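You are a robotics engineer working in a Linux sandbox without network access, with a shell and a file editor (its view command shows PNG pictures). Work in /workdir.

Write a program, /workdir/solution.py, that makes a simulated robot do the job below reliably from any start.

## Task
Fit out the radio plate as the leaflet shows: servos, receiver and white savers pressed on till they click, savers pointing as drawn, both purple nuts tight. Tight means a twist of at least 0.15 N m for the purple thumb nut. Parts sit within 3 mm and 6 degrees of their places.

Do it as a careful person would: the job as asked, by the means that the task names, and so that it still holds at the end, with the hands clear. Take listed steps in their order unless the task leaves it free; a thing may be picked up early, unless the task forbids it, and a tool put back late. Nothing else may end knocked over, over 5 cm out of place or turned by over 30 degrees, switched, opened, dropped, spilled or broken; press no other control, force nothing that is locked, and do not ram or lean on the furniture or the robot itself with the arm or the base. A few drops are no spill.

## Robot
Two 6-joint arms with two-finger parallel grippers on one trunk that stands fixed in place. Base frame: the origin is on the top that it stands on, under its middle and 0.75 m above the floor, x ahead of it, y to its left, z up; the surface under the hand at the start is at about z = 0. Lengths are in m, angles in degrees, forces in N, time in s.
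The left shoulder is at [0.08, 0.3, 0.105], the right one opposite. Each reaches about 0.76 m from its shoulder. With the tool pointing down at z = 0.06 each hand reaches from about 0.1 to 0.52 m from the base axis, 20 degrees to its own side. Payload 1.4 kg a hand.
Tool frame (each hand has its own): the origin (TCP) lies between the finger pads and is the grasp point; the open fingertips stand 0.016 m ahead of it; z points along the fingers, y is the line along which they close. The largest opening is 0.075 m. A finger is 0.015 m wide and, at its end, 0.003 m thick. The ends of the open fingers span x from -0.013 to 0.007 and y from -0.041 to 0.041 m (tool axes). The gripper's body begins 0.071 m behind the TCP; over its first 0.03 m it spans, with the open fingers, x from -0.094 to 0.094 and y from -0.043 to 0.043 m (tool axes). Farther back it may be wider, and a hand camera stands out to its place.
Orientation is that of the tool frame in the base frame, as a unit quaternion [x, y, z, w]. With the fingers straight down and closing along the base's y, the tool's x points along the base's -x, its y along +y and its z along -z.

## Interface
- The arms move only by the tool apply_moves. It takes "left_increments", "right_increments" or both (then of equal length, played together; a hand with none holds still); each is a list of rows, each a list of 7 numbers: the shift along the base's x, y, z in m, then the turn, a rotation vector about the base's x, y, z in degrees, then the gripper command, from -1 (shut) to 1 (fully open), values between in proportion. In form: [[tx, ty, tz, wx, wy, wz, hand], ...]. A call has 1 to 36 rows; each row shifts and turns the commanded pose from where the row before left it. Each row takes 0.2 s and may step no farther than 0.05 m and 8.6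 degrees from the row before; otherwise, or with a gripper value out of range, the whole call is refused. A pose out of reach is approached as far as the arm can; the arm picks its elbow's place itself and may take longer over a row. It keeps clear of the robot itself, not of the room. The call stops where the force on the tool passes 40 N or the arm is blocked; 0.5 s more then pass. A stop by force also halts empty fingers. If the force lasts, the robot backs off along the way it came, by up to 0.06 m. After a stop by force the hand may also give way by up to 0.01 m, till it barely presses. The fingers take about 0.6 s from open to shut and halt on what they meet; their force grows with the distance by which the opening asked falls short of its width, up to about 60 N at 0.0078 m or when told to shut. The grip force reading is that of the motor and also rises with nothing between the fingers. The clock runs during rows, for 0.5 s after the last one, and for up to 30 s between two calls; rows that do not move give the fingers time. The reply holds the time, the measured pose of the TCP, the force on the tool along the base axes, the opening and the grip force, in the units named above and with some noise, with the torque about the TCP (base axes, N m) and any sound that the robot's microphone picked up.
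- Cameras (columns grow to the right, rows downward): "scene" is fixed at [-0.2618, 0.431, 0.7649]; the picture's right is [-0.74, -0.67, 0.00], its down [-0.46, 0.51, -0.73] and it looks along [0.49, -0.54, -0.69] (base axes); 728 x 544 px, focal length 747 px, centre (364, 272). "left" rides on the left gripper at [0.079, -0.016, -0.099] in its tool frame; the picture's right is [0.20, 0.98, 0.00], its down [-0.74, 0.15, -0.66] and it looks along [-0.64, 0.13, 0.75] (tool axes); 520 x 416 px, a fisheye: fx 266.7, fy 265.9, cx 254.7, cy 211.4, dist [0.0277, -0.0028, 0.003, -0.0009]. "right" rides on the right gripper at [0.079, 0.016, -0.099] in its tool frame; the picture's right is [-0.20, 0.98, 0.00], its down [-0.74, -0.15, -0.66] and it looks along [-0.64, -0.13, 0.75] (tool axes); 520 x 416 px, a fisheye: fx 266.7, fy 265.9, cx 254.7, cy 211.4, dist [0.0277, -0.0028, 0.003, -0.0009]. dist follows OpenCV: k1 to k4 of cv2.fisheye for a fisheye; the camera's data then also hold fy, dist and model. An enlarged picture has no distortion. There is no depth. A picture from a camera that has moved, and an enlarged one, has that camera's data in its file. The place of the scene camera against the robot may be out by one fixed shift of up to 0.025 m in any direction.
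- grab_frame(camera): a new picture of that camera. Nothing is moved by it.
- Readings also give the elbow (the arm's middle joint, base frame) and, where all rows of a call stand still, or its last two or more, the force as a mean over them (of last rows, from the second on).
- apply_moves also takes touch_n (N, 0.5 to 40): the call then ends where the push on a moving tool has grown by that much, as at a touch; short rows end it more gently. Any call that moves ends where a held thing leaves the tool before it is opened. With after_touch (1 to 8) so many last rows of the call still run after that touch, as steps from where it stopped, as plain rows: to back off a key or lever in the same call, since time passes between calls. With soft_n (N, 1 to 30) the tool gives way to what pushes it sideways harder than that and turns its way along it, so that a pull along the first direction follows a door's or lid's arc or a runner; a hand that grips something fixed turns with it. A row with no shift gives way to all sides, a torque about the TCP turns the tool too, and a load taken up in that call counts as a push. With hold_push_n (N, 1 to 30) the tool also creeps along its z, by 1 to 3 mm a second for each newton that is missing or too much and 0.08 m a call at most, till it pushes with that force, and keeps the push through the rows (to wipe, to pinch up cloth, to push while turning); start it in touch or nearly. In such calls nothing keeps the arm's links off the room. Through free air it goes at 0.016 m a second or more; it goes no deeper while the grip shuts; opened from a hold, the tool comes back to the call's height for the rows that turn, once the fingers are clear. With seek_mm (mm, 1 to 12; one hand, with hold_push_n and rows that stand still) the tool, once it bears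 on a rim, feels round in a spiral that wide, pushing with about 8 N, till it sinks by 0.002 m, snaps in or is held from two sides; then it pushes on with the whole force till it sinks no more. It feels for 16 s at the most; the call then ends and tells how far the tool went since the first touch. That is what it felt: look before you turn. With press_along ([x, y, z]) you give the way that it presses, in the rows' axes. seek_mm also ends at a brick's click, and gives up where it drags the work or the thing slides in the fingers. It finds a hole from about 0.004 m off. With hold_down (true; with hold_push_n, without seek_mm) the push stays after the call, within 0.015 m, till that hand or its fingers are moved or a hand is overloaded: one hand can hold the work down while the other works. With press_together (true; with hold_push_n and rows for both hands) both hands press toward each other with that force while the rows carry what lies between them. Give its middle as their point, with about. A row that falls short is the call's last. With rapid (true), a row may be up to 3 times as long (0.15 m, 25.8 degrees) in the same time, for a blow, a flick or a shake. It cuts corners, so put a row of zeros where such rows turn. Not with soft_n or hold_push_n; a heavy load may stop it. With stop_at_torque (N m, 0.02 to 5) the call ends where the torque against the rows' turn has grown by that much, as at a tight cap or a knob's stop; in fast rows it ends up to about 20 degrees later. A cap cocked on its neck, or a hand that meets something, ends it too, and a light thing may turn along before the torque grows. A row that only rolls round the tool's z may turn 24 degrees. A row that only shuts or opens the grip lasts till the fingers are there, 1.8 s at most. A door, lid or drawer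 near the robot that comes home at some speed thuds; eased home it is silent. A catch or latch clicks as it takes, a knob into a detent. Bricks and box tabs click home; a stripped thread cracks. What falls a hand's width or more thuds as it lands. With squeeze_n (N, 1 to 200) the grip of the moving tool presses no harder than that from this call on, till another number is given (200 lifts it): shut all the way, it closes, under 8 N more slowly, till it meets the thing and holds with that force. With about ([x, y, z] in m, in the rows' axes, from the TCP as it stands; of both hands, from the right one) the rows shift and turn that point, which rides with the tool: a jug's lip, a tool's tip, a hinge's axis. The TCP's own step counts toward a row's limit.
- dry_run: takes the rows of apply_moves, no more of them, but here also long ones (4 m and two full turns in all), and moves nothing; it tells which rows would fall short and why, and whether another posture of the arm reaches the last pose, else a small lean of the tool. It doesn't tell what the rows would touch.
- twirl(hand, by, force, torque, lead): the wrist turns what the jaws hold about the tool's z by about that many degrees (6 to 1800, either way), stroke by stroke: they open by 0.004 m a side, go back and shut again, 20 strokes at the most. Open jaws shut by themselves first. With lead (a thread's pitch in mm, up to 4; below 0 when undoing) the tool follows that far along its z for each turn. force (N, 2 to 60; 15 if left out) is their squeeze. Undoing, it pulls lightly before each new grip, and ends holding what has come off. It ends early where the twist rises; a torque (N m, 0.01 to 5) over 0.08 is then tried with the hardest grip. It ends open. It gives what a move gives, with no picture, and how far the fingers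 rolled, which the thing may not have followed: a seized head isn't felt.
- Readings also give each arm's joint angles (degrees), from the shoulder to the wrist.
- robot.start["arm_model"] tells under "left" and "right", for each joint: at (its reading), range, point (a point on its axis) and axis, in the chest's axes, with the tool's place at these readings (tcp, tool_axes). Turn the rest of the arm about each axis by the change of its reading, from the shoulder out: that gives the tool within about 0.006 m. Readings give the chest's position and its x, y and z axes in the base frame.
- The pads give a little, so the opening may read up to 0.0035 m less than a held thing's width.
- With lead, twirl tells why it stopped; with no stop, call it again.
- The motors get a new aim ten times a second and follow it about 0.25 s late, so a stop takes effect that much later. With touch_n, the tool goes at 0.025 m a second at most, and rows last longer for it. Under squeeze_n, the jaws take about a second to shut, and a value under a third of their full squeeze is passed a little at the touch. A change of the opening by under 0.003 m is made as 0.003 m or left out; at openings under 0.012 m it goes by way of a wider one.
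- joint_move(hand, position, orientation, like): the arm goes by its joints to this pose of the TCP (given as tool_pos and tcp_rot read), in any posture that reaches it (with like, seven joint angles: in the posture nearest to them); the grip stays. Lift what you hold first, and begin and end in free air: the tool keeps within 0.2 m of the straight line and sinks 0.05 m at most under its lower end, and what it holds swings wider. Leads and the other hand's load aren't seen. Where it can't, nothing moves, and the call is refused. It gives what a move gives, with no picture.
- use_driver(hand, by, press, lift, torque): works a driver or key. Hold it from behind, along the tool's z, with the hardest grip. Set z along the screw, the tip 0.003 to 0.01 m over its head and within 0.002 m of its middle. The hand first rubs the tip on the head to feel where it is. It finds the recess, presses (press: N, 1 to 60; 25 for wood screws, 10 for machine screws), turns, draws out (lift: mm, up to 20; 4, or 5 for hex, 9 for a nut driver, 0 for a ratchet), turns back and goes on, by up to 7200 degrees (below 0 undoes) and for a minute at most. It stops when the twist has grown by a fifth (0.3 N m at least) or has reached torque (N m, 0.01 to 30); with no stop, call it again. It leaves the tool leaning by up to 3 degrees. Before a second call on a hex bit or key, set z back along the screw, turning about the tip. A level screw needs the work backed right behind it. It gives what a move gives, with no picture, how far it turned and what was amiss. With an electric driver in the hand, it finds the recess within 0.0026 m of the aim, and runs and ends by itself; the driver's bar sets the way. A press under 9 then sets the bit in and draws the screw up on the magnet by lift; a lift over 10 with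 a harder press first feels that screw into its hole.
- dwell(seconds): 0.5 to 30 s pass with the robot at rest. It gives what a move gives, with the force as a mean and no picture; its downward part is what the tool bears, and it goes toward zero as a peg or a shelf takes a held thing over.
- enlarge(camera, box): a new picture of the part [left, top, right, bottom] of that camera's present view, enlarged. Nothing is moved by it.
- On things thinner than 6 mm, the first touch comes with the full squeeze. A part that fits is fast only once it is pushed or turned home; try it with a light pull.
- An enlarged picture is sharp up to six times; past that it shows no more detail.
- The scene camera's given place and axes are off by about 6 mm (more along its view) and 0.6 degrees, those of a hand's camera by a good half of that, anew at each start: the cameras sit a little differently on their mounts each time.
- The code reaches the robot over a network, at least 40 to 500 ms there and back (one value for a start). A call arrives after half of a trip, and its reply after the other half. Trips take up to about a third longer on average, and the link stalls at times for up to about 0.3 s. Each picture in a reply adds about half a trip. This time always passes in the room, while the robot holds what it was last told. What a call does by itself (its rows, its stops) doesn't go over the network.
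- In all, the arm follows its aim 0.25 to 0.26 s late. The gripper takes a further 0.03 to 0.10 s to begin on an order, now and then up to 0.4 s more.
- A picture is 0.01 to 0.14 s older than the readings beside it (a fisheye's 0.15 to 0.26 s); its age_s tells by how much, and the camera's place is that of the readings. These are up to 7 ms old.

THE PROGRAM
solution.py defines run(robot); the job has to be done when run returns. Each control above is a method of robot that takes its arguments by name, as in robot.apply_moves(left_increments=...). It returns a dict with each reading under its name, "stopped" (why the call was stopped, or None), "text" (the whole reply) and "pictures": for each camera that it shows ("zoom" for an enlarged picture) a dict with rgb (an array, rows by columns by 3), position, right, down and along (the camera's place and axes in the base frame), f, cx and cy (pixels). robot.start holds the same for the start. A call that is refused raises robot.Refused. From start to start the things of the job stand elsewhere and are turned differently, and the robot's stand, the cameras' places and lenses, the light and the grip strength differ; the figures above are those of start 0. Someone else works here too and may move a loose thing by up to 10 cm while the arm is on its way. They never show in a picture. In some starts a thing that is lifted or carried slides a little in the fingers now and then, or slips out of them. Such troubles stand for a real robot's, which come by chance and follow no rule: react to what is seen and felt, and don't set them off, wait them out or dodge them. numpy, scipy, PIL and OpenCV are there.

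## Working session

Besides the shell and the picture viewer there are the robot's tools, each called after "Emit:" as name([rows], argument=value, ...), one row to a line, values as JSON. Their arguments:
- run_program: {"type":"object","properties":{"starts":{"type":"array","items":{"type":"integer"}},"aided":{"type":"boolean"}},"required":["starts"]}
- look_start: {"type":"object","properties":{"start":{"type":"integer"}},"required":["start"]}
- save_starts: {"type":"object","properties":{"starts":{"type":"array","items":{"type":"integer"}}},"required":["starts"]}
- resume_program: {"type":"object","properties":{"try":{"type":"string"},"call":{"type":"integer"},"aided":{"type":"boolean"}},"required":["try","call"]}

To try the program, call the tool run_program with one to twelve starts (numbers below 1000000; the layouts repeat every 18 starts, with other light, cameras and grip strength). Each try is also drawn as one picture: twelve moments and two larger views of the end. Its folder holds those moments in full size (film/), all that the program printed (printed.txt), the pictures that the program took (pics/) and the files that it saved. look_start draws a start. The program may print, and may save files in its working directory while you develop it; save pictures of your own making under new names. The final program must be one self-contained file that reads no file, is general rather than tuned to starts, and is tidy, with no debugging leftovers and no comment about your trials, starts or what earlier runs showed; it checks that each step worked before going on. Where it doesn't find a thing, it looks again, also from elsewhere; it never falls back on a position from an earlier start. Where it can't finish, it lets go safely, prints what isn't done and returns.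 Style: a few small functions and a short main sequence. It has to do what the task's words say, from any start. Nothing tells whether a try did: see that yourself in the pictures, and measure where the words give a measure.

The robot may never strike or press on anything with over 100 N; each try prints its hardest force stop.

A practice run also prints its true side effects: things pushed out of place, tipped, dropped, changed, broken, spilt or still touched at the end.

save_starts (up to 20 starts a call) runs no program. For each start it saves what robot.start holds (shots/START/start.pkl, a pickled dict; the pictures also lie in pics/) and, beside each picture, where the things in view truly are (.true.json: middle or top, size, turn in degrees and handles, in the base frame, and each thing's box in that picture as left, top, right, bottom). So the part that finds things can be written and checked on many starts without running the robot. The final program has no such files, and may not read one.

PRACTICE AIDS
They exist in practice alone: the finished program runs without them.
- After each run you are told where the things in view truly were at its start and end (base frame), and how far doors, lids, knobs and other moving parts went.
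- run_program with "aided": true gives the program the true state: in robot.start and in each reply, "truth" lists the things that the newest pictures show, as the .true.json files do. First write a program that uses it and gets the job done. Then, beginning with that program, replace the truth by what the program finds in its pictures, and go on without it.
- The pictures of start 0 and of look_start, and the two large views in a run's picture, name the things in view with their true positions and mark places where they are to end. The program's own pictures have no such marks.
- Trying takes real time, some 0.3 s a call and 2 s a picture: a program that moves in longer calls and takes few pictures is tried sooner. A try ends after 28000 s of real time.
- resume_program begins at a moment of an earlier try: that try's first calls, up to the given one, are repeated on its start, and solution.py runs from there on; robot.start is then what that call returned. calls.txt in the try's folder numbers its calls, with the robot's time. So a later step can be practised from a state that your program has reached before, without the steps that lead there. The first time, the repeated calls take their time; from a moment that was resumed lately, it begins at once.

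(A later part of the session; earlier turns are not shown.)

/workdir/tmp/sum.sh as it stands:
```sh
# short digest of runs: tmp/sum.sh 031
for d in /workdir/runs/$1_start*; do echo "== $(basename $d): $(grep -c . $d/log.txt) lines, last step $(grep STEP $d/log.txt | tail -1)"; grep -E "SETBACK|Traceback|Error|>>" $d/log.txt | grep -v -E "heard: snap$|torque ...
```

Emit:
run_program(starts=[77,83,80,82,74,84,85,86,87,88,89,73], aided=true)

```text
start 77: the program ran to its end; ended at 942 s after 480 calls; force stops 0; side effects: none; picture: runs/037_start77/film.png
truly, at the start (base frame, m): radio plate middle [0.36, -0.178, 0.045], turned -7.0 degrees; orange battery pack middle [0.259, 0.005, 0.015], turned 75.0 degrees; yellow battery bar middle [0.269, -0.325, 0.004], turned -80.0 degrees; blue servo middle [0.155, -0.254, 0.01], turned 55.0 degrees; white servo saver middle [0.508, 0.143, 0.006], turned -149.0 degrees; red servo middle [0.164, 0.027, 0.01], turned -117.0 degrees; white servo saver middle [0.269, 0.067, 0.006], turned -15.0 degrees; green receiver middle [0.412, 0.06, 0.009], turned 144.0 degrees; purple thumb nut middle [0.357, -0.321, 0.008], turned 139.0 degrees; purple thumb nut middle [0.381, -0.079, 0.008], turned -14.0 degrees; intake trumpet middle [0.355, 0.271, 0.021], turned -90.0 degrees; intake trumpet middle [0.359, 0.323, 0.021], turned -90.0 degrees; brass thumb nut middle [0.42, 0.295, 0.008], turned -90.0 degrees; intake trumpet middle [0.359, 0.219, 0.021], turned -90.0 degrees; brass thumb nut middle [0.42, 0.36, 0.008], turned -90.0 degrees; intake trumpet middle [0.355, 0.375, 0.021], turned -90.0 degrees
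truly, at the end (base frame, m): radio plate middle [0.36, -0.178, 0.045], turned -7.0 degrees; orange battery pack middle [0.426, -0.186, 0.058], turned -7.0 degrees; yellow battery bar middle [0.426, -0.186, 0.076], turned 173.0 degrees; blue servo middle [0.287, -0.17, 0.038], turned -7.0 degrees; white servo saver middle [0.328, -0.193, 0.062], turned -6.0 degrees; red servo middle [0.331, -0.175, 0.038], turned -7.0 degrees; white servo saver middle [0.285, -0.188, 0.062], turned -7.0 degrees; green receiver middle [0.374, -0.18, 0.052], turned -7.0 degrees; purple thumb nut middle [0.422, -0.221, 0.092], turned 41.0 degrees; purple thumb nut middle [0.43, -0.151, 0.092], turned -18.0 degrees; intake trumpet middle [0.355, 0.271, 0.021], turned -90.0 degrees; intake trumpet middle [0.359, 0.323, 0.021], turned -90.0 degrees; cylinder head middle [0.274, 0.3, 0.017], turned -90.0 degrees; intake trumpet middle [0.359, 0.219, 0.021], turned -90.0 degrees; intake trumpet middle [0.355, 0.375, 0.021], turned -90.0 degrees; brass thumb nut middle [0.42, 0.295, 0.008], turned -90.0 degrees
The radio plate is fitted out.

start 83: the program ran to its end; ended at 836 s after 409 calls; force stops 0; side effects: none; picture: runs/037_start83/film.png
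truly, at the start (base frame, m): radio plate middle [0.254, -0.073, 0.045], turned -94.0 degrees; orange battery pack middle [0.352, -0.278, 0.015], turned 15.0 degrees; yellow battery bar middle [0.181, -0.223, 0.004], turned -60.0 degrees; blue servo middle [0.225, 0.177, 0.01], turned -145.0 degrees; white servo saver middle [0.163, -0.021, 0.006], turned 148.0 degrees; red servo middle [0.382, -0.015, 0.01], turned 115.0 degrees; white servo saver middle [0.397, 0.045, 0.006], turned -74.0 degrees; green receiver middle [0.463, 0.214, 0.009], turned -150.0 degrees; purple thumb nut middle [0.285, -0.225, 0.008], turned 158.0 degrees; purple thumb nut middle [0.405, -0.089, 0.008], turned 50.0 degrees; intake trumpet middle [0.355, 0.271, 0.021], turned -90.0 degrees; intake trumpet middle [0.359, 0.323, 0.021], turned -90.0 degrees; brass thumb nut middle [0.42, 0.295, 0.008], turned -90.0 degrees; intake trumpet middle [0.359, 0.219, 0.021], turned -90.0 degrees; brass thumb nut middle [0.42, 0.36, 0.008], turned -90.0 degrees; intake trumpet middle [0.355, 0.375, 0.021], turned -90.0 degrees
truly, at the end (base frame, m): radio plate middle [0.254, -0.073, 0.045], turned -94.0 degrees; orange battery pack middle [0.249, -0.138, 0.058], turned -94.0 degrees; yellow battery bar middle [0.249, -0.138, 0.076], turned -94.0 degrees; blue servo middle [0.26, 0.001, 0.038], turned -94.0 degrees; white servo saver middle [0.238, -0.041, 0.062], turned -94.0 degrees; red servo middle [0.257, -0.043, 0.038], turned -95.0 degrees; white servo saver middle [0.242, 0.002, 0.062], turned -94.0 degrees; green receiver middle [0.253, -0.087, 0.052], turned -95.0 degrees; purple thumb nut middle [0.215, -0.136, 0.092], turned 121.0 degrees; purple thumb nut middle [0.284, -0.141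, 0.092], turned -149.0 degrees; intake trumpet middle [0.359, 0.323, 0.021], turned -90.0 degrees; intake trumpet middle [0.355, 0.271, 0.021], turned -90.0 degrees; cylinder head middle [0.274, 0.3, 0.017], turned -90.0 degrees; intake trumpet middle [0.355, 0.375, 0.021], turned -90.0 degrees; intake trumpet middle [0.359, 0.219, 0.021], turned -90.0 degrees; brass thumb nut middle [0.42, 0.295, 0.008], turned -90.0 degrees
The radio plate is fitted out.

start 80: the program ran to its end; ended at 1455 s after 911 calls; force stops 0; side effects: none; picture: runs/037_start80/film.png
truly, at the start (base frame, m): radio plate middle [0.348, -0.185, 0.045], turned 82.0 degrees; orange battery pack middle [0.164, -0.349, 0.015], turned -145.0 degrees; yellow battery bar middle [0.188, -0.531, 0.004], turned -100.0 degrees; blue servo middle [0.336, -0.376, 0.01], turned 18.0 degrees; white servo saver middle [0.428, -0.325, 0.006], turned 67.0 degrees; red servo middle [0.461, -0.187, 0.01], turned 59.0 degrees; white servo saver middle [0.245, -0.164, 0.006], turned 92.0 degrees; green receiver middle [0.458, -0.572, 0.009], turned 74.0 degrees; purple thumb nut middle [0.364, -0.588, 0.008], turned -172.0 degrees; purple thumb nut middle [0.481, -0.409, 0.008], turned -31.0 degrees; camshaft middle [0.45, 0.27, 0.019], turned -90.0 degrees; engine crankcase middle [0.345, 0.27, 0.07], turned -90.0 degrees; crankshaft middle [0.487, 0.269, 0.025], turned -90.0 degrees; wooden shaft rest middle [0.47, 0.27, 0.015], turned -90.0 degrees; intake trumpet middle [0.405, 0.125, 0.021], turned -90.0 degrees; cam cover middle [0.47, 0.48, 0.012], turned -90.0 degrees
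truly, at the end (base frame, m): radio plate middle [0.348, -0.185, 0.045], turned 82.0 degrees; orange battery pack middle [0.357, -0.119, 0.058], turned 82.0 degrees; blue servo middle [0.337, -0.258, 0.038], turned 82.0 degrees; white servo saver middle [0.428, -0.325, 0.006], turned 67.0 degrees; red servo middle [0.344, -0.215, 0.038], turned 82.0 degrees; white servo saver middle [0.245, -0.164, 0.006], turned 92.0 degrees; green receiver middle [0.35, -0.171, 0.052], turned 82.0 degrees; purple thumb nut middle [0.364, -0.588, 0.008], turned -172.0 degrees; purple thumb nut middle [0.481, -0.409, 0.008], turned -31.0 degrees; engine crankcase middle [0.345, 0.27, 0.07], turned -90.0 degrees; camshaft middle [0.45, 0.27, 0.019], turned -90.0 degrees; cylinder block middle [0.33, 0.49, 0.02], turned -90.0 degrees; crankshaft middle [0.487, 0.269, 0.025], turned -90.0 degrees; wooden shaft rest middle [0.47, 0.27, 0.015], turned -90.0 degrees; intake trumpet middle [0.405, 0.125, 0.021], turned -90.0 degrees; cam cover middle [0.47, 0.48, 0.012], turned -90.0 degrees

start 82: the program ran to its end; ended at 984 s after 513 calls; force stops 0; side effects: none; picture: runs/037_start82/film.png
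truly, at the start (base frame, m): radio plate middle [0.204, -0.16, 0.045], turned 8.0 degrees; orange battery pack middle [0.186, -0.293, 0.015], turned 47.0 degrees; yellow battery bar middle [0.288, -0.328, 0.004], turned -81.0 degrees; blue servo middle [0.266, 0.081, 0.01], turned -37.0 degrees; white servo saver middle [0.45, -0.173, 0.006], turned -172.0 degrees; red servo middle [0.37, 0.096, 0.01], turned -111.0 degrees; white servo saver middle [0.337, -0.124, 0.006], turned 10.0 degrees; green receiver middle [0.291, -0.045, 0.009], turned 0.0 degrees; purple thumb nut middle [0.397, -0.19, 0.008], turned -174.0 degrees; purple thumb nut middle [0.342, -0.248, 0.008], turned -151.0 degrees; intake trumpet middle [0.409, 0.273, 0.021], turned -90.0 degrees; intake trumpet middle [0.405, 0.325, 0.021], turned -90.0 degrees; intake trumpet middle [0.405, 0.221, 0.021], turned -90.0 degrees; brass thumb nut middle [0.47, 0.31, 0.008], turned -90.0 degrees; cylinder head middle [0.324, 0.25, 0.017], turned -90.0 degrees; brass thumb nut middle [0.47, 0.245, 0.008], turned -90.0 degrees
truly, at the end (base frame, m): radio plate middle [0.204, -0.16, 0.045], turned 8.0 degrees; orange battery pack middle [0.269, -0.151, 0.058], turned -145.0 degrees; yellow battery bar middle [0.269, -0.151, 0.076], turned 8.0 degrees; blue servo middle [0.13, -0.171, 0.038], turned 8.0 degrees; white servo saver middle [0.177, -0.182, 0.062], turned 8.0 degrees; red servo middle [0.174, -0.164, 0.038], turned 8.0 degrees; white servo saver middle [0.133, -0.189, 0.062], turned 9.0 degrees; green receiver middle [0.217, -0.158, 0.052], turned 8.0 degrees; purple thumb nut middle [0.274, -0.185, 0.092], turned 99.0 degrees; purple thumb nut middle [0.264, -0.116, 0.092], turned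 63.0 degrees; cylinder head middle [0.324, 0.25, 0.017], turned -90.0 degrees; intake trumpet middle [0.409, 0.273, 0.021], turned -90.0 degrees; intake trumpet middle [0.405, 0.221, 0.021], turned -90.0 degrees; intake trumpet middle [0.409, 0.169, 0.021], turned -90.0 degrees; engine crankcase middle [0.345, 0.47, 0.07], turned -90.0 degrees; brass thumb nut middle [0.47, 0.31, 0.008], turned -90.0 degrees
The radio plate is fitted out.

start 74: the program ran to its end; ended at 760 s after 407 calls; force stops 0; side effects: none; picture: runs/037_start74/film.png
truly, at the start (base frame, m): radio plate middle [0.182, -0.162, 0.045], turned -76.0 degrees; orange battery pack middle [0.378, -0.229, 0.015], turned -73.0 degrees; yellow battery bar middle [0.241, -0.343, 0.004], turned -85.0 degrees; blue servo middle [0.311, -0.136, 0.01], turned -110.0 degrees; white servo saver middle [0.385, -0.089, 0.006], turned -155.0 degrees; red servo middle [0.211, 0.065, 0.01], turned -171.0 degrees; white servo saver middle [0.079, 0.107, 0.006], turned -26.0 degrees; green receiver middle [0.384, -0.156, 0.009], turned 124.0 degrees; purple thumb nut middle [0.37, -0.017, 0.008], turned 63.0 degrees; purple thumb nut middle [0.358, -0.295, 0.008], turned -151.0 degrees; brass thumb nut middle [0.37, 0.31, 0.008], turned -90.0 degrees; brass thumb nut middle [0.37, 0.245, 0.008], turned -90.0 degrees; intake trumpet middle [0.309, 0.273, 0.021], turned -90.0 degrees; intake trumpet middle [0.305, 0.325, 0.021], turned -90.0 degrees; intake trumpet middle [0.305, 0.221, 0.021], turned -90.0 degrees; intake trumpet middle [0.309, 0.169, 0.021], turned -90.0 degrees
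truly, at the end (base frame, m): radio plate middle [0.182, -0.162, 0.045], turned -76.0 degrees; orange battery pack middle [0.198, -0.226, 0.058], turned -76.0 degrees; yellow battery bar middle [0.198, -0.226, 0.076], turned -76.0 degrees; blue servo middle [0.163, -0.091, 0.038], turned -76.0 degrees; white servo saver middle [0.156, -0.138, 0.062], turned -76.0 degrees; red servo middle [0.174, -0.133, 0.038], turned -76.0 degrees; white servo saver middle [0.145, -0.095, 0.062], turned -75.0 degrees; green receiver middle [0.185, -0.176, 0.052], turned -76.0 degrees; purple thumb nut middle [0.232, -0.217, 0.092], turned 32.0 degrees; purple thumb nut middle [0.164, -0.235, 0.092], turned 167.0 degrees; intake trumpet middle [0.305, 0.325, 0.021], turned -90.0 degrees; intake trumpet middle [0.309, 0.273, 0.021], turned -90.0 degrees; intake trumpet middle [0.305, 0.221, 0.021], turned -90.0 degrees; brass thumb nut middle [0.37, 0.31, 0.008], turned -90.0 degrees; brass thumb nut middle [0.37, 0.245, 0.008], turned -90.0 degrees; cylinder head middle [0.224, 0.25, 0.017], turned -90.0 degrees
The radio plate is fitted out.

start 84: the program ran to its end; ended at 885 s after 417 calls; force stops 0; side effects: none; picture: runs/037_start84/film.png
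truly, at the start (base frame, m): radio plate middle [0.187, -0.089, 0.045], turned -114.0 degrees; orange battery pack middle [0.329, -0.06, 0.015], turned 92.0 degrees; yellow battery bar middle [0.343, -0.348, 0.004], turned -99.0 degrees; blue servo middle [0.325, -0.135, 0.01], turned 28.0 degrees; white servo saver middle [0.42, -0.322, 0.006], turned 78.0 degrees; red servo middle [0.32, 0.078, 0.01], turned 41.0 degrees; white servo saver middle [0.182, 0.067, 0.006], turned -138.0 degrees; green receiver middle [0.36, -0.235, 0.009], turned 0.0 degrees; purple thumb nut middle [0.338, 0.006, 0.008], turned 51.0 degrees; purple thumb nut middle [0.489, -0.354, 0.008], turned 131.0 degrees; intake trumpet middle [0.409, 0.273, 0.021], turned -90.0 degrees; intake trumpet middle [0.405, 0.325, 0.021], turned -90.0 degrees; intake trumpet middle [0.405, 0.221, 0.021], turned -90.0 degrees; brass thumb nut middle [0.47, 0.31, 0.008], turned -90.0 degrees; cylinder head middle [0.324, 0.25, 0.017], turned -90.0 degrees; brass thumb nut middle [0.47, 0.245, 0.008], turned -90.0 degrees
truly, at the end (base frame, m): radio plate middle [0.187, -0.089, 0.045], turned -114.0 degrees; orange battery pack middle [0.16, -0.149, 0.058], turned -114.0 degrees; yellow battery bar middle [0.159, -0.149, 0.076], turned -114.0 degrees; blue servo middle [0.217, -0.021, 0.038], turned -115.0 degrees; white servo saver middle [0.182, -0.054, 0.062], turned -114.0 degrees; red servo middle [0.199, -0.062, 0.038], turned -114.0 degrees; white servo saver middle [0.2, -0.014, 0.062], turned -114.0 degrees; green receiver middle [0.181, -0.102, 0.052], turned -114.0 degrees; purple thumb nut middle [0.192, -0.163, 0.092], turned -151.0 degrees; purple thumb nut middle [0.128, -0.135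, 0.092], turned 89.0 degrees; intake trumpet middle [0.409, 0.273, 0.021], turned -90.0 degrees; intake trumpet middle [0.405, 0.325, 0.021], turned -90.0 degrees; intake trumpet middle [0.405, 0.221, 0.021], turned -90.0 degrees; brass thumb nut middle [0.47, 0.31, 0.008], turned -90.0 degrees; cylinder head middle [0.324, 0.25, 0.017], turned -90.0 degrees; brass thumb nut middle [0.47, 0.245, 0.008], turned -90.0 degrees
The radio plate is fitted out.

start 85: the program ran to its end; ended at 1328 s after 769 calls; force stops 0; side effects: none; picture: runs/037_start85/film.png
truly, at the start (base frame, m): radio plate middle [0.183, -0.081, 0.045], turned -175.0 degrees; orange battery pack middle [0.412, -0.244, 0.015], turned -64.0 degrees; yellow battery bar middle [0.437, -0.307, 0.004], turned -102.0 degrees; blue servo middle [0.494, -0.035, 0.01], turned -65.0 degrees; white servo saver middle [0.282, -0.266, 0.006], turned -49.0 degrees; red servo middle [0.379, 0.055, 0.01], turned -75.0 degrees; white servo saver middle [0.345, -0.059, 0.006], turned 172.0 degrees; green receiver middle [0.472, -0.182, 0.009], turned 110.0 degrees; purple thumb nut middle [0.497, -0.254, 0.008], turned 112.0 degrees; purple thumb nut middle [0.347, -0.175, 0.008], turned -1.0 degrees; intake trumpet middle [0.409, 0.273, 0.021], turned -90.0 degrees; intake trumpet middle [0.405, 0.325, 0.021], turned -90.0 degrees; intake trumpet middle [0.405, 0.221, 0.021], turned -90.0 degrees; brass thumb nut middle [0.47, 0.31, 0.008], turned -90.0 degrees; cylinder head middle [0.324, 0.25, 0.017], turned -90.0 degrees; brass thumb nut middle [0.47, 0.245, 0.008], turned -90.0 degrees
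truly, at the end (base frame, m): radio plate middle [0.212, 0.071, 0.045], turned 58.0 degrees; orange battery pack middle [0.412, -0.244, 0.015], turned -64.0 degrees; yellow battery bar middle [0.437, -0.307, 0.004], turned -102.0 degrees; blue servo middle [0.173, 0.008, 0.038], turned 58.0 degrees; white servo saver middle [0.282, -0.266, 0.006], turned -49.0 degrees; red servo middle [0.196, 0.046, 0.039], turned 58.0 degrees; white servo saver middle [0.345, -0.059, 0.006], turned 172.0 degrees; green receiver middle [0.472, -0.182, 0.009], turned 110.0 degrees; purple thumb nut middle [0.497, -0.254, 0.008], turned 112.0 degrees; purple thumb nut middle [0.347, -0.175, 0.008], turned -1.0 degrees; cylinder head middle [0.324, 0.25, 0.017], turned -90.0 degrees; intake trumpet middle [0.405, 0.325, 0.021], turned -90.0 degrees; intake trumpet middle [0.409, 0.273, 0.021], turned -90.0 degrees; intake trumpet middle [0.405, 0.221, 0.021], turned -90.0 degrees; intake trumpet middle [0.409, 0.169, 0.021], turned -90.0 degrees; brass thumb nut middle [0.47, 0.31, 0.008], turned -90.0 degrees
Not done (it is not to be found): the speed servo, the receiver, the battery, the battery bar, the first nut, the second nut, tightening the nuts, the steering saver, the speed saver.

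start 86: the program ran to its end; ended at 1065 s after 640 calls; force stops 0; side effects: none; picture: runs/037_start86/film.png
truly, at the start (base frame, m): radio plate middle [0.316, -0.188, 0.045], turned -81.0 degrees; orange battery pack middle [0.17, -0.206, 0.015], turned 44.0 degrees; yellow battery bar middle [0.33, -0.356, 0.004], turned -77.0 degrees; blue servo middle [0.479, -0.212, 0.01], turned -177.0 degrees; white servo saver middle [0.505, -0.069, 0.006], turned 107.0 degrees; red servo middle [0.434, -0.008, 0.01], turned -138.0 degrees; white servo saver middle [0.337, 0.053, 0.006], turned 18.0 degrees; green receiver middle [0.337, -0.032, 0.009], turned -82.0 degrees; purple thumb nut middle [0.408, -0.409, 0.008], turned 96.0 degrees; purple thumb nut middle [0.429, -0.299, 0.008], turned 96.0 degrees; intake trumpet middle [0.405, 0.275, 0.021], turned -90.0 degrees; intake trumpet middle [0.409, 0.223, 0.021], turned -90.0 degrees; brass thumb nut middle [0.47, 0.26, 0.008], turned -90.0 degrees; intake trumpet middle [0.405, 0.171, 0.021], turned -90.0 degrees; cylinder head middle [0.324, 0.2, 0.017], turned -90.0 degrees; brass thumb nut middle [0.47, 0.195, 0.008], turned -90.0 degrees
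truly, at the end (base frame, m): radio plate middle [0.316, -0.188, 0.045], turned -81.0 degrees; orange battery pack middle [0.326, -0.253, 0.058], turned 99.0 degrees; yellow battery bar middle [0.326, -0.253, 0.076], turned -81.0 degrees; blue servo middle [0.304, -0.115, 0.038], turned -81.0 degrees; white servo saver middle [0.293, -0.161, 0.062], turned -81.0 degrees; red servo middle [0.311, -0.158, 0.038], turned -81.0 degrees; white servo saver middle [0.286, -0.118, 0.062], turned -82.0 degrees; green receiver middle [0.318, -0.202, 0.052], turned -81.0 degrees; purple thumb nut middle [0.361, -0.248, 0.092], turned 6.0 degrees; purple thumb nut middle [0.292, -0.259, 0.092], turned -27.0 degrees; intake trumpet middle [0.405, 0.275, 0.021], turned -90.0 degrees; cylinder head middle [0.327, 0.2, 0.017], turned -88.0 degrees; intake trumpet middle [0.409, 0.223, 0.021], turned -90.0 degrees; engine crankcase middle [0.345, 0.42, 0.07], turned -90.0 degrees; intake trumpet middle [0.405, 0.171, 0.021], turned -90.0 degrees; brass thumb nut middle [0.47, 0.26, 0.008], turned -90.0 degrees
The radio plate is fitted out.

start 87: the program ran to its end; ended at 996 s after 540 calls; force stops 0; side effects: none; picture: runs/037_start87/film.png
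truly, at the start (base frame, m): radio plate middle [0.334, -0.134, 0.045], turned -90.0 degrees; orange battery pack middle [0.142, -0.228, 0.015], turned 155.0 degrees; yellow battery bar middle [0.229, -0.369, 0.004], turned -103.0 degrees; blue servo middle [0.431, 0.076, 0.01], turned 29.0 degrees; white servo saver middle [0.421, -0.271, 0.006], turned 35.0 degrees; red servo middle [0.228, -0.184, 0.01], turned -81.0 degrees; white servo saver middle [0.494, -0.18, 0.006], turned 170.0 degrees; green receiver middle [0.176, 0.001, 0.009], turned 4.0 degrees; purple thumb nut middle [0.436, -0.003, 0.008], turned -59.0 degrees; purple thumb nut middle [0.402, -0.345, 0.008], turned -117.0 degrees; intake trumpet middle [0.409, 0.273, 0.021], turned -90.0 degrees; intake trumpet middle [0.405, 0.325, 0.021], turned -90.0 degrees; intake trumpet middle [0.405, 0.221, 0.021], turned -90.0 degrees; brass thumb nut middle [0.47, 0.31, 0.008], turned -90.0 degrees; cylinder head middle [0.324, 0.25, 0.017], turned -90.0 degrees; brass thumb nut middle [0.47, 0.245, 0.008], turned -90.0 degrees
truly, at the end (base frame, m): radio plate middle [0.334, -0.134, 0.045], turned -90.0 degrees; orange battery pack middle [0.14, -0.229, 0.015], turned 156.0 degrees; yellow battery bar middle [0.229, -0.369, 0.004], turned -103.0 degrees; blue servo middle [0.335, -0.06, 0.038], turned -91.0 degrees; white servo saver middle [0.421, -0.271, 0.006], turned 35.0 degrees; red servo middle [0.334, -0.104, 0.038], turned -90.0 degrees; white servo saver middle [0.494, -0.18, 0.006], turned 170.0 degrees; green receiver middle [0.334, -0.148, 0.052], turned -91.0 degrees; purple thumb nut middle [0.396, 0.035, 0.008], turned -65.0 degrees; purple thumb nut middle [0.402, -0.345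, 0.008], turned -117.0 degrees; radio plate leaflet middle [0.639, -0.09, 0.133], turned -92.0 degrees
Not done (a move was cut short): the battery, the battery bar, the first nut, the second nut, tightening the nuts, the steering saver, the speed saver.

start 88: the program ran to its end; ended at 824 s after 435 calls; force stops 0; side effects: none; picture: runs/037_start88/film.png
truly, at the start (base frame, m): radio plate middle [0.194, -0.059, 0.045], turned -177.0 degrees; orange battery pack middle [0.166, -0.201, 0.015], turned -144.0 degrees; yellow battery bar middle [0.318, -0.276, 0.004], turned -99.0 degrees; blue servo middle [0.239, 0.132, 0.01], turned -56.0 degrees; white servo saver middle [0.329, 0.02, 0.006], turned -110.0 degrees; red servo middle [0.394, 0.064, 0.01], turned 108.0 degrees; white servo saver middle [0.344, -0.063, 0.006], turned 65.0 degrees; green receiver middle [0.336, -0.194, 0.009], turned -84.0 degrees; purple thumb nut middle [0.354, 0.179, 0.008], turned -180.0 degrees; purple thumb nut middle [0.182, -0.284, 0.008], turned 120.0 degrees; intake trumpet middle [0.355, 0.271, 0.021], turned -90.0 degrees; intake trumpet middle [0.359, 0.323, 0.021], turned -90.0 degrees; brass thumb nut middle [0.42, 0.295, 0.008], turned -90.0 degrees; brass thumb nut middle [0.42, 0.36, 0.008], turned -90.0 degrees; intake trumpet middle [0.359, 0.219, 0.021], turned -90.0 degrees; intake trumpet middle [0.355, 0.375, 0.021], turned -90.0 degrees
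truly, at the end (base frame, m): radio plate middle [0.194, -0.059, 0.045], turned -177.0 degrees; orange battery pack middle [0.128, -0.063, 0.058], turned 3.0 degrees; yellow battery bar middle [0.128, -0.062, 0.076], turned 3.0 degrees; blue servo middle [0.268, -0.056, 0.038], turned -177.0 degrees; white servo saver middle [0.267, -0.038, 0.062], turned -177.0 degrees; red servo middle [0.224, -0.058, 0.038], turned -178.0 degrees; white servo saver middle [0.223, -0.04, 0.062], turned -178.0 degrees; green receiver middle [0.18, -0.06, 0.052], turned -177.0 degrees; purple thumb nut middle [0.126, -0.028, 0.092], turned 63.0 degrees; purple thumb nut middle [0.13, -0.098, 0.092], turned 112.0 degrees; intake trumpet middle [0.355, 0.271, 0.021], turned -90.0 degrees; cylinder head middle [0.274, 0.3, 0.017], turned -90.0 degrees; intake trumpet middle [0.359, 0.219, 0.021], turned -90.0 degrees; brass thumb nut middle [0.42, 0.295, 0.008], turned -90.0 degrees; engine leaflet middle [0.589, 0.52, 0.133], turned -90.0 degrees; radio plate leaflet middle [0.596, -0.073, 0.133], turned -90.0 degrees
The radio plate is fitted out.

start 89: the program ran to its end; ended at 872 s after 470 calls; force stops 0; side effects: none; picture: runs/037_start89/film.png
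truly, at the start (base frame, m): radio plate middle [0.27, -0.19, 0.045], turned -174.0 degrees; orange battery pack middle [0.472, -0.268, 0.015], turned 115.0 degrees; yellow battery bar middle [0.253, -0.351, 0.004], turned -115.0 degrees; blue servo middle [0.426, -0.033, 0.01], turned 11.0 degrees; white servo saver middle [0.298, 0.073, 0.006], turned 1.0 degrees; red servo middle [0.126, 0.086, 0.01], turned -54.0 degrees; white servo saver middle [0.248, 0.103, 0.006], turned -67.0 degrees; green receiver middle [0.412, -0.095, 0.009], turned 121.0 degrees; purple thumb nut middle [0.409, -0.16, 0.008], turned -119.0 degrees; purple thumb nut middle [0.46, -0.327, 0.008], turned -164.0 degrees; intake trumpet middle [0.409, 0.273, 0.021], turned -90.0 degrees; intake trumpet middle [0.405, 0.325, 0.021], turned -90.0 degrees; intake trumpet middle [0.405, 0.221, 0.021], turned -90.0 degrees; brass thumb nut middle [0.47, 0.31, 0.008], turned -90.0 degrees; cylinder head middle [0.324, 0.25, 0.017], turned -90.0 degrees; brass thumb nut middle [0.47, 0.245, 0.008], turned -90.0 degrees
truly, at the end (base frame, m): radio plate middle [0.27, -0.19, 0.045], turned -174.0 degrees; orange battery pack middle [0.205, -0.197, 0.058], turned -174.0 degrees; yellow battery bar middle [0.204, -0.197, 0.076], turned 6.0 degrees; blue servo middle [0.343, -0.181, 0.038], turned -174.0 degrees; white servo saver middle [0.298, -0.168, 0.062], turned -174.0 degrees; red servo middle [0.3, -0.186, 0.038], turned -173.0 degrees; white servo saver middle [0.341, -0.163, 0.062], turned -174.0 degrees; green receiver middle [0.256, -0.191, 0.052], turned -174.0 degrees; purple thumb nut middle [0.208, -0.232, 0.092], turned 143.0 degrees; purple thumb nut middle [0.2, -0.162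, 0.092], turned 139.0 degrees; cylinder head middle [0.324, 0.25, 0.017], turned -90.0 degrees; intake trumpet middle [0.405, 0.325, 0.021], turned -90.0 degrees; intake trumpet middle [0.409, 0.273, 0.021], turned -90.0 degrees; intake trumpet middle [0.405, 0.221, 0.021], turned -90.0 degrees; intake trumpet middle [0.409, 0.169, 0.021], turned -90.0 degrees; brass thumb nut middle [0.47, 0.31, 0.008], turned -90.0 degrees
The radio plate is fitted out.

start 73: the program ran to its end; ended at 897 s after 442 calls; force stops 0; side effects: none; picture: runs/037_start73/film.png
truly, at the start (base frame, m): radio plate middle [0.186, 0.058, 0.045], turned -145.0 degrees; orange battery pack middle [0.305, -0.206, 0.015], turned -9.0 degrees; yellow battery bar middle [0.274, -0.328, 0.004], turned -87.0 degrees; blue servo middle [0.272, -0.114, 0.01], turned 117.0 degrees; white servo saver middle [0.215, -0.12, 0.006], turned 1.0 degrees; red servo middle [0.19, -0.215, 0.01], turned 64.0 degrees; white servo saver middle [0.335, -0.097, 0.006], turned -81.0 degrees; green receiver middle [0.367, 0.068, 0.009], turned 122.0 degrees; purple thumb nut middle [0.401, -0.142, 0.008], turned 30.0 degrees; purple thumb nut middle [0.397, -0.221, 0.008], turned 172.0 degrees; intake trumpet middle [0.355, 0.271, 0.021], turned -90.0 degrees; intake trumpet middle [0.359, 0.323, 0.021], turned -90.0 degrees; brass thumb nut middle [0.42, 0.295, 0.008], turned -90.0 degrees; intake trumpet middle [0.359, 0.219, 0.021], turned -90.0 degrees; brass thumb nut middle [0.42, 0.36, 0.008], turned -90.0 degrees; intake trumpet middle [0.355, 0.375, 0.021], turned -90.0 degrees
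truly, at the end (base frame, m): radio plate middle [0.186, 0.058, 0.045], turned -144.0 degrees; orange battery pack middle [0.133, 0.019, 0.058], turned 24.0 degrees; yellow battery bar middle [0.133, 0.02, 0.076], turned 35.0 degrees; blue servo middle [0.247, 0.101, 0.038], turned -144.0 degrees; white servo saver middle [0.2, 0.09, 0.062], turned -144.0 degrees; red servo middle [0.211, 0.075, 0.038], turned -144.0 degrees; white servo saver middle [0.236, 0.116, 0.062], turned -143.0 degrees; green receiver middle [0.175, 0.05, 0.052], turned -144.0 degrees; purple thumb nut middle [0.153, -0.009, 0.092], turned -97.0 degrees; purple thumb nut middle [0.112, 0.048, 0.092], turned -180.0 degrees; cylinder head middle [0.274, 0.3, 0.017], turned -90.0 degrees; intake trumpet middle [0.355, 0.271, 0.021], turned -90.0 degrees; intake trumpet middle [0.359, 0.323, 0.021], turned -90.0 degrees; intake trumpet middle [0.359, 0.219, 0.021], turned -90.0 degrees; intake trumpet middle [0.355, 0.375, 0.021], turned -90.0 degrees; brass thumb nut middle [0.42, 0.295, 0.008], turned -90.0 degrees
The radio plate is fitted out.
```

```bash
cd /workdir; ls; wc -l src/*; bash tmp/sum.sh 037 200 14 | head -150
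```

```text
__pycache__
build.py
core.py
dev.py
exp.py
final.py
fitdims.py
harness.py
mont.py
pics
py
refine.py
runs
shapes.py
shots
sol.py
solution.py
src
start0
tmp
vis.py
  129 src/a_geometry.py
  140 src/b_shapes.py
  226 src/c_vision.py
  180 src/d_arm.py
  122 src/e_room.py
  176 src/f_parts.py
  276 src/g_bench.py
  140 src/i_carry.py
   86 src/j_nuts.py
   64 src/k_main.py
 1539 total
== 037_start73: 292 lines, last step [418] STEP 11 t 844.6
[230]   >>  stopped in row 9 (right hand): the held thing left the tool
[232] SETBACK it is not in the fingers as it should be
[277] SETBACK it does not lie as it did
[384] SETBACK a move was cut short
== 037_start74: 264 lines, last step [378] STEP 11 t 707.4
[280] SETBACK the grasp missed
== 037_start77: 296 lines, last step [394] STEP 11 t 760.7
[398] SETBACK it does not lie as it did
== 037_start80: 775 lines, last step [366] STEP 5 t 749.8
[137] SETBACK it does not lie as it did
[195] SETBACK it does not lie as it did
[285] SETBACK it does not go home
[416] SETBACK it does not lie in its place
[431]   >>  stopped in row 9 (right hand): the held thing left the tool
[433] SETBACK it is not in the fingers as it should be
[556] SETBACK it is not to be found
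[602] SETBACK it does not lie as it did
[697] SETBACK it does not lie as it did
[820] SETBACK it is not to be found
[864] SETBACK it does not lie as it did
== 037_start82: 375 lines, last step [464] STEP 11 t 893.7
[85]   >>  right hand out of reach, approached as far as the arm can: row 4 (row 4: the arm would meet the robot's body; short by 0.006 m and 1.0 degrees)
[104]   >>  right hand out of reach, approached as far as the arm can: row 4 (row 4: the arm would meet the robot's body; short by 0.004 m and 1.0 degrees)
[106] SETBACK it does not go home
[285]   >>  stopped in row 4 (right hand): the held thing left the tool
[286] SETBACK a move was cut short
== 037_start83: 265 lines, last step [370] STEP 11 t 749.6
== 037_start84: 272 lines, last step [384] STEP 11 t 809.1
[44] SETBACK it does not lie as it did
[279] SETBACK the grasp missed
== 037_start85: 400 lines, last step [171] STEP 3 t 321.2
[115] SETBACK it does not lie as it did
[224] SETBACK something is in the way
[232]   >>  heard: pop
[243] SETBACK it does not lie as it did
[288] SETBACK it is not to be found
[332] SETBACK it is not to be found
[378] SETBACK it is not to be found
[436] SETBACK it is not to be found
[517] SETBACK it is not to be found
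[558] SETBACK it is not to be found
[606] SETBACK it is not to be found
[673] SETBACK it is not to be found
[710] SETBACK it is not to be found
[764] SETBACK it is not to be found
== 037_start86: 451 lines, last step [507] STEP 11 t 836.7
[326] SETBACK it does not lie in its place
[510]   >>  left hand out of reach, approached as far as the arm can: row 19 (row 19: the arm would meet the robot's body; short by 0.012 m and 2.0 degrees)
[511] SETBACK a move was cut short
[520] SETBACK it does not lie as it did
[525]   >>  left hand out of reach, approached as far as the arm can: row 10 (row 10: the arm would meet the robot's body; short by 0.005 m and 2.0 degrees)
[526] SETBACK a move was cut short
[530]   >>  left hand out of reach, approached as far as the arm can: row 6 (row 6: the arm would meet the robot's body; short by 0.005 m and 1.0 degrees)
[536]   >>  right hand out of reach, approached as far as the arm can: row 1 (row 1: the arm would meet the robot's body; short by 0.006 m and 1.0 degrees)
[537] SETBACK a move was cut short
[547] SETBACK it does not lie as it did
== 037_start87: 301 lines, last step [432] STEP 5 t 797.3
[178]   >>  stopped in row 14 (right hand): the held thing left the tool
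[179] SETBACK a move was cut short
[363] SETBACK it does not go home
[436]   >>  left hand out of reach, approached as far as the arm can: row 1 (row 1: the arm would meet the robot's body; short by 0.027 m and 1.0 degrees)
[437] SETBACK a move was cut short
[446]   >>  left hand out of reach, approached as far as the arm can: row 1 (row 1: the arm would meet the robot's body; short by 0.023 m and 1.0 degrees)
[447] SETBACK a move was cut short
[456]   >>  left hand out of reach, approached as far as the arm can: row 1 (row 1: the arm would meet the other arm; short by 0.024 m and 1.0 degrees)
[457] SETBACK a move was cut short
[466]   >>  left hand out of reach, approached as far as the arm can: row 1 (row 1: the arm would meet the other arm; short by 0.025 m and 1.0 degrees)
[467] SETBACK a move was cut short
[475]   >>  left hand out of reach, approached as far as the arm can: row 36 (row 36: the arm would meet the other arm; short by 0.007 m and 0.0 degrees)
[476] SETBACK a move was cut short
[485]   >>  left hand out of reach, approached as far as the arm can: row 1 (row 1: the arm would meet the robot's body; short by 0.025 m and 1.0 degrees)
== 037_start88: 274 lines, last step [405] STEP 11 t 766.0
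[364] SETBACK it is not in the fingers as it should be
[377] SETBACK it does not lie as it did
== 037_start89: 315 lines, last step [422] STEP 11 t 771.1
[428] SETBACK the grasp missed
[436] SETBACK it does not lie as it did
```

```bash
cd /workdir; cat src/a_geometry.py src/b_shapes.py
```

```text
"""Fits out the radio plate: servos, receiver, battery, bar, thumb nuts and servo savers.

Models of the parts are matched to the edges in enlarged pictures. The plate serves to calibrate
the arms, and every part is measured in the fingers, against the plate, before it is put in.
"""
from contextlib import suppress
from copy import copy
from functools import cached_property, lru_cache
from itertools import product

import cv2
import numpy as np
from scipy.linalg import block_diag
from scipy.ndimage import distance_transform_edt, median_filter
from scipy.spatial import ConvexHull
from scipy.spatial.distance import cdist
from scipy.spatial.transform import Rotation

MM, DEG = 0.001, np.pi / 180
X, Y, Z = np.eye(3)


class Setback(Exception):
    """A step did not work out; the part in question is looked for and tried again."""


# ---------------------------------------------------------------- poses

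def turn(vector):
    return cv2.Rodrigues(np.asarray(vector, float))[0]


def pose(place=(0, 0, 0), axes=np.eye(3)):
    T = np.eye(4)
    T[:3, :3], T[:3, 3] = axes, place
    return T


def flat(x, y, yaw=0.0, z=0.0):
    return pose((x, y, z), turn(yaw * Z))


def inv(T):
    return pose(-T[:3, :3].T @ T[:3, 3], T[:3, :3].T)


def put(T, points):
    return np.asarray(points) @ T[:3, :3].T + T[:3, 3]


def gap(A, B):
    """The shift and the turn that take pose A to pose B."""
    return np.r_[B[:3, 3] - A[:3, 3], Rotation.from_matrix(B[:3, :3] @ A[:3, :3].T).as_rotvec()]


def nudge(T, step):
    return pose(T[:3, 3] + step[:3], turn(step[3:]) @ T[:3, :3])


def raised(T, height):
    return pose(T[:3, 3] + height * Z, T[:3, :3])


def turned(T, vector, about):
    return pose(about, turn(vector)) @ pose(-np.asarray(about)) @ T


def norm(vectors):
    return np.linalg.norm(vectors, axis=-1)


def unit(vectors):
    return vectors / (norm(vectors)[..., None] + 1e-12)


def trust(shift_mm, turn_deg):
    """Information matrix of a pose that is known to within these standard deviations."""
    return np.diag(np.r_[np.ones(3) * shift_mm * MM, np.ones(3) * turn_deg * DEG] ** -2.0)


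# ---------------------------------------------------------------- kinematics

FOOT = np.array([0.06, 0.3, 0.105])
JOINT_RANGE = np.radians([[-145, 145], [-88, 118], [22, 175], [-88, 88], [2, 178], [-118, 118]])
SHOULDER, UPPER_ARM, FOREARM, WRIST = 0.02, 0.264, np.array([0.245, 0, 0.06]), 0.074
WRIST_TO_TCP = np.array([-0.044, 0, -0.1663])
DOWN = np.diag([-1.0, 1, -1])


def linkage(foot, q):
    """Pose of the tool, and a point on each joint's axis with that axis."""
    base = turn(q[0] * Z)
    upper = base @ turn(q[1] * Y)
    fore = upper @ turn((q[2] - np.pi / 2) * Y)
    wrist = fore @ turn((q[3] - np.pi / 2) * Y)
    hand = wrist @ turn((np.pi / 2 - q[4]) * X) @ turn(-q[5] * Z)
    points = np.cumsum([foot, SHOULDER * base[:, 0], UPPER_ARM * upper[:, 2], fore @ FOREARM,
                        -WRIST * wrist[:, 2], np.zeros(3)], axis=0)
    axes = np.array([Z, base[:, 1], base[:, 1], base[:, 1], -wrist[:, 0], -hand[:, 2]])
    return pose(points[5] + hand @ WRIST_TO_TCP, hand @ DOWN), points, axes


def tool_at(foot, q):
    return linkage(foot, q)[0]


def jacobian(foot, q):
    T, points, axes = linkage(foot, q)
    return np.vstack([np.cross(axes, T[:3, 3] - points).T, axes.T])


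def joints_for(foot, T):
    """Joint angles for a tool pose; out of reach, the elbow comes out straight and so out of range."""
    hand = T[:3, :3] @ DOWN
    centre = T[:3, 3] - hand @ WRIST_TO_TCP - foot
    swing = np.arctan2(centre[1], centre[0])
    M = turn(-swing * Z) @ hand
    pitch = np.arctan2(M[0, 2], M[2, 2])
    out = np.hypot(centre[0], centre[1]) - SHOULDER + WRIST * np.sin(pitch)
    up = centre[2] + WRIST * np.cos(pitch)
    a, b, d = UPPER_ARM, np.hypot(FOREARM[0], FOREARM[2]), np.hypot(out, up)
    at_shoulder, at_elbow, sideways = np.arccos(np.clip(
        [(a * a + d * d - b * b) / (2 * a * d), (a * a + b * b - d * d) / (2 * a * b), -M[1, 2]], -1, 1))
    shoulder = np.arctan2(out, up) - at_shoulder
    elbow = np.pi - at_elbow + np.arctan2(FOREARM[2], FOREARM[0])
    return np.array([swing, shoulder, elbow, pitch + np.pi - shoulder - elbow, sideways,
                     -np.arctan2(M[1, 0], M[1, 1])])


# ---------------------------------------------------------------- models (sizes in mm)

def rectangle(x, y, half_x, half_y):
    return np.array([x, y]) + np.array([[-1, -1], [1, -1], [1, 1], [-1, 1]]) * [half_x, half_y]


def circle(x, y, radius, count=48, start=0.0, end=None):
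    a = np.linspace(start, 2 * np.pi if end is None else end, count, endpoint=end is not None)
    return np.c_[x + radius * np.cos(a), y + radius * np.sin(a)]


class Shape:
    """Convex solids, and points along their edges, each with its direction, its two faces and its rounding."""

    def __init__(self, spacing):
        self.spacing, self.axes = spacing, np.eye(3)
        self.corners, self.planes, self.edges = [], [], np.zeros((0, 15))

    def line(self, a, b, face, other_face, crease, weight, radius=0.0):
        length = norm(np.subtract(b, a))
        count = max(1, int(np.ceil(length / self.spacing - 0.3)))
        points = np.linspace(a, b, 2 * count + 1)[1::2] @ self.axes.T * MM
        rest = np.r_[(np.array([np.subtract(b, a) / length, face, other_face]) @ self.axes.T).ravel(),
                     crease / (1 + 3 * abs(radius)), weight * min(1, length / count / self.spacing), radius * MM]
        self.edges = np.vstack([self.edges, np.c_[points, np.tile(rest, (count, 1))]])

    def rim(self, outline, z, weight, up=1, out=1, radius=0.0):
        for a, b in zip(outline, np.roll(outline, -1, 0)) if weight else ():
            along = unit(b - a)
            self.line([*a, z], [*b, z], up * Z, [out * along[1], -out * along[0], 0], True, weight, radius)
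        return self

    def loft(self, low, high, weight, creases=True, radius=0.0):
        """The solid between two outlines in space, with the edges that join them."""
        faces = unit(np.cross(np.roll(high, -1, 0) - low, high - np.roll(low, -1, 0)))
        faces *= np.sign(faces[0] @ (low[0] - low.mean(0)))
        for a, b, face, other in zip(low, high, faces, np.roll(faces, 1, 0)):
            self.line(a, b, face, other, creases and face @ other < 0.5, weight, radius)
        every = max(1, len(low) // 16)
        self.corners.append(np.vstack([low[::every], high[::every]]) @ self.axes.T * MM)
        self.planes.append(np.unique(ConvexHull(self.corners[-1]).equations.round(7), axis=0))
        return faces

    def prism(self, outline, bottom, top, weights=(1, 1, 1), radius=0.0):
        """The weights are those of the top, foot and side edges."""
        self.rim(outline, top, weights[0], radius=radius).rim(outline, bottom, weights[1], up=-1, radius=radius)
        self.loft(*(np.c_[outline, np.full(len(outline), z)] for z in (bottom, top)), weights[2], radius=radius)
        return self

    @property
    def hull(self):
        return np.vstack(self.corners)

    @property
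    def middle(self):
        return (self.hull.min(0) + self.hull.max(0)) / 2


DECK, STUD_TOP = 42.0, 90.0


def plate_shape():
    shape = Shape(2.5).prism(rectangle(0, 0, 100, 48), 0, 10, (0.5, 0.2, 0.3), 0.5)
    shape.prism(rectangle(0, 0, 96, 43.9), DECK - 2, DECK, (1, 0, 0))
    for x in (-74, -30):
        shape.rim(rectangle(x, 0, 10.3, 20.35), DECK, 0.5, out=-1)
    for x, half_x, half_y, top in ((14, 16.5, 21.5, 49.5), (66, 18.2, 29.7, 52.5)):
        shape.prism(rectangle(x, 0, half_x, half_y), DECK, top, (1.5, 1.5, 1.5))
    for y in (-35, 35):
        shape.prism(circle(66, y, 2.55, 24), DECK, STUD_TOP, (0, 0, 1))
    return shape


def servo_shape():
    shape = Shape(1.0).prism(rectangle(0, 0, 10, 20), 0.3, 38, radius=0.7)
    for y in (-23, 23):
        shape.prism(rectangle(0, y, 9.5, 4), 26, 28.5, radius=0.6)
    shape.prism(circle(0, -10, 6.6), 38, 40, (0.7, 0, 0.7))
    shape.prism(circle(0, -10, 2.8, 24), 40, 43.8, (2, 1, 2), 0.3)
    return shape.rim(rectangle(0, 10.1, 9.75, 6.15), 38, 1.5)


def receiver_shape():
    shape = Shape(1.0).prism(rectangle(0, 0, 13, 18), 0, 17, radius=1.4)
    return shape.rim(rectangle(0, 11.3, 10, 4.2), 17.2, 2)


def battery_shape():
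    shape = Shape(1.2)
    shape.axes = turn(np.pi / 2 * X)
    corners = [circle(x, z, 7.5, 8, k * np.pi / 2, (k + 1) * np.pi / 2)
               for k, (x, z) in enumerate(np.roll(rectangle(0, 14.5, 7, 7), 2, 0))]
    return shape.prism(np.vstack(corners), -26, 26, radius=0.3)


def bar_shape():
    shape = Shape(1.2).prism(rectangle(0, 0, 9, 44), 0, 8, radius=1.0)
    for y in (-35, 35):
        shape.rim(circle(0, y, 2.85, 24), 8, 3, out=-1).rim(circle(0, y, 2.85, 24), 0, 3, up=-1, out=-1)
    return shape


def nut_shape():
    shape = Shape(0.8).prism(circle(0, 0, 12.45), 4.3, 15, radius=1.2).prism(circle(0, 0, 6.5), 0, 4.3, (0, 1, 1))
    return shape.rim(circle(0, 0, 2.8, 24), 15, 3, out=-1).rim(circle(0, 0, 2.8, 24), 0, 3, up=-1, out=-1)


def saver_shape():
    shape = Shape(0.7).prism(circle(0, 0, 7.55), 0, 11.2, radius=0.2)
    shape.prism(np.vstack([circle(0, -21, 3, 9, np.pi, 2 * np.pi), [[4.5, -5], [-4.5, -5]]]), 0, 3.2, radius=0.3)
    for y in (-13, -17, -21):
        shape.rim(circle(0, y, 0.87, 8), 3.2, 2, out=-1)
    return shape.rim(circle(0, 0, 2.37, 24), 12, 2, out=-1)


FINGERTIP = 16 * MM
FINGER_SECTIONS = ((16, 5.2, -7, 0.1, 2.9), (-10.9, 5.3, -26.8, 0.1, 7.6), (-40, 5.6, -57.5, 3.1, 19.5),
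                   (-71, 6, -90, 3.1, 28))  # z, front, back, inner and outer face


def finger_sections(opening, sign):
    return [np.array([[x, sign * (opening / MM / 2 + y), z]
                      for x, y in ((front, inner), (front, outer), (back, outer), (back, inner))])
            for z, front, back, inner, outer in FINGER_SECTIONS]


def fingers_shape(opening):
    shape = Shape(1.0)
    for sign in (1, -1):
        tip, middle, root, _ = finger_sections(opening, sign)
        faces = shape.loft(tip, middle, 1, creases=False)
        shape.loft(middle, root, 0.7, creases=False)
        for a, b, face in zip(tip, np.roll(tip, -1, 0), faces):
            shape.line(a, b, face, Z, False, 3)
    return shape


PLATE = plate_shape()
```

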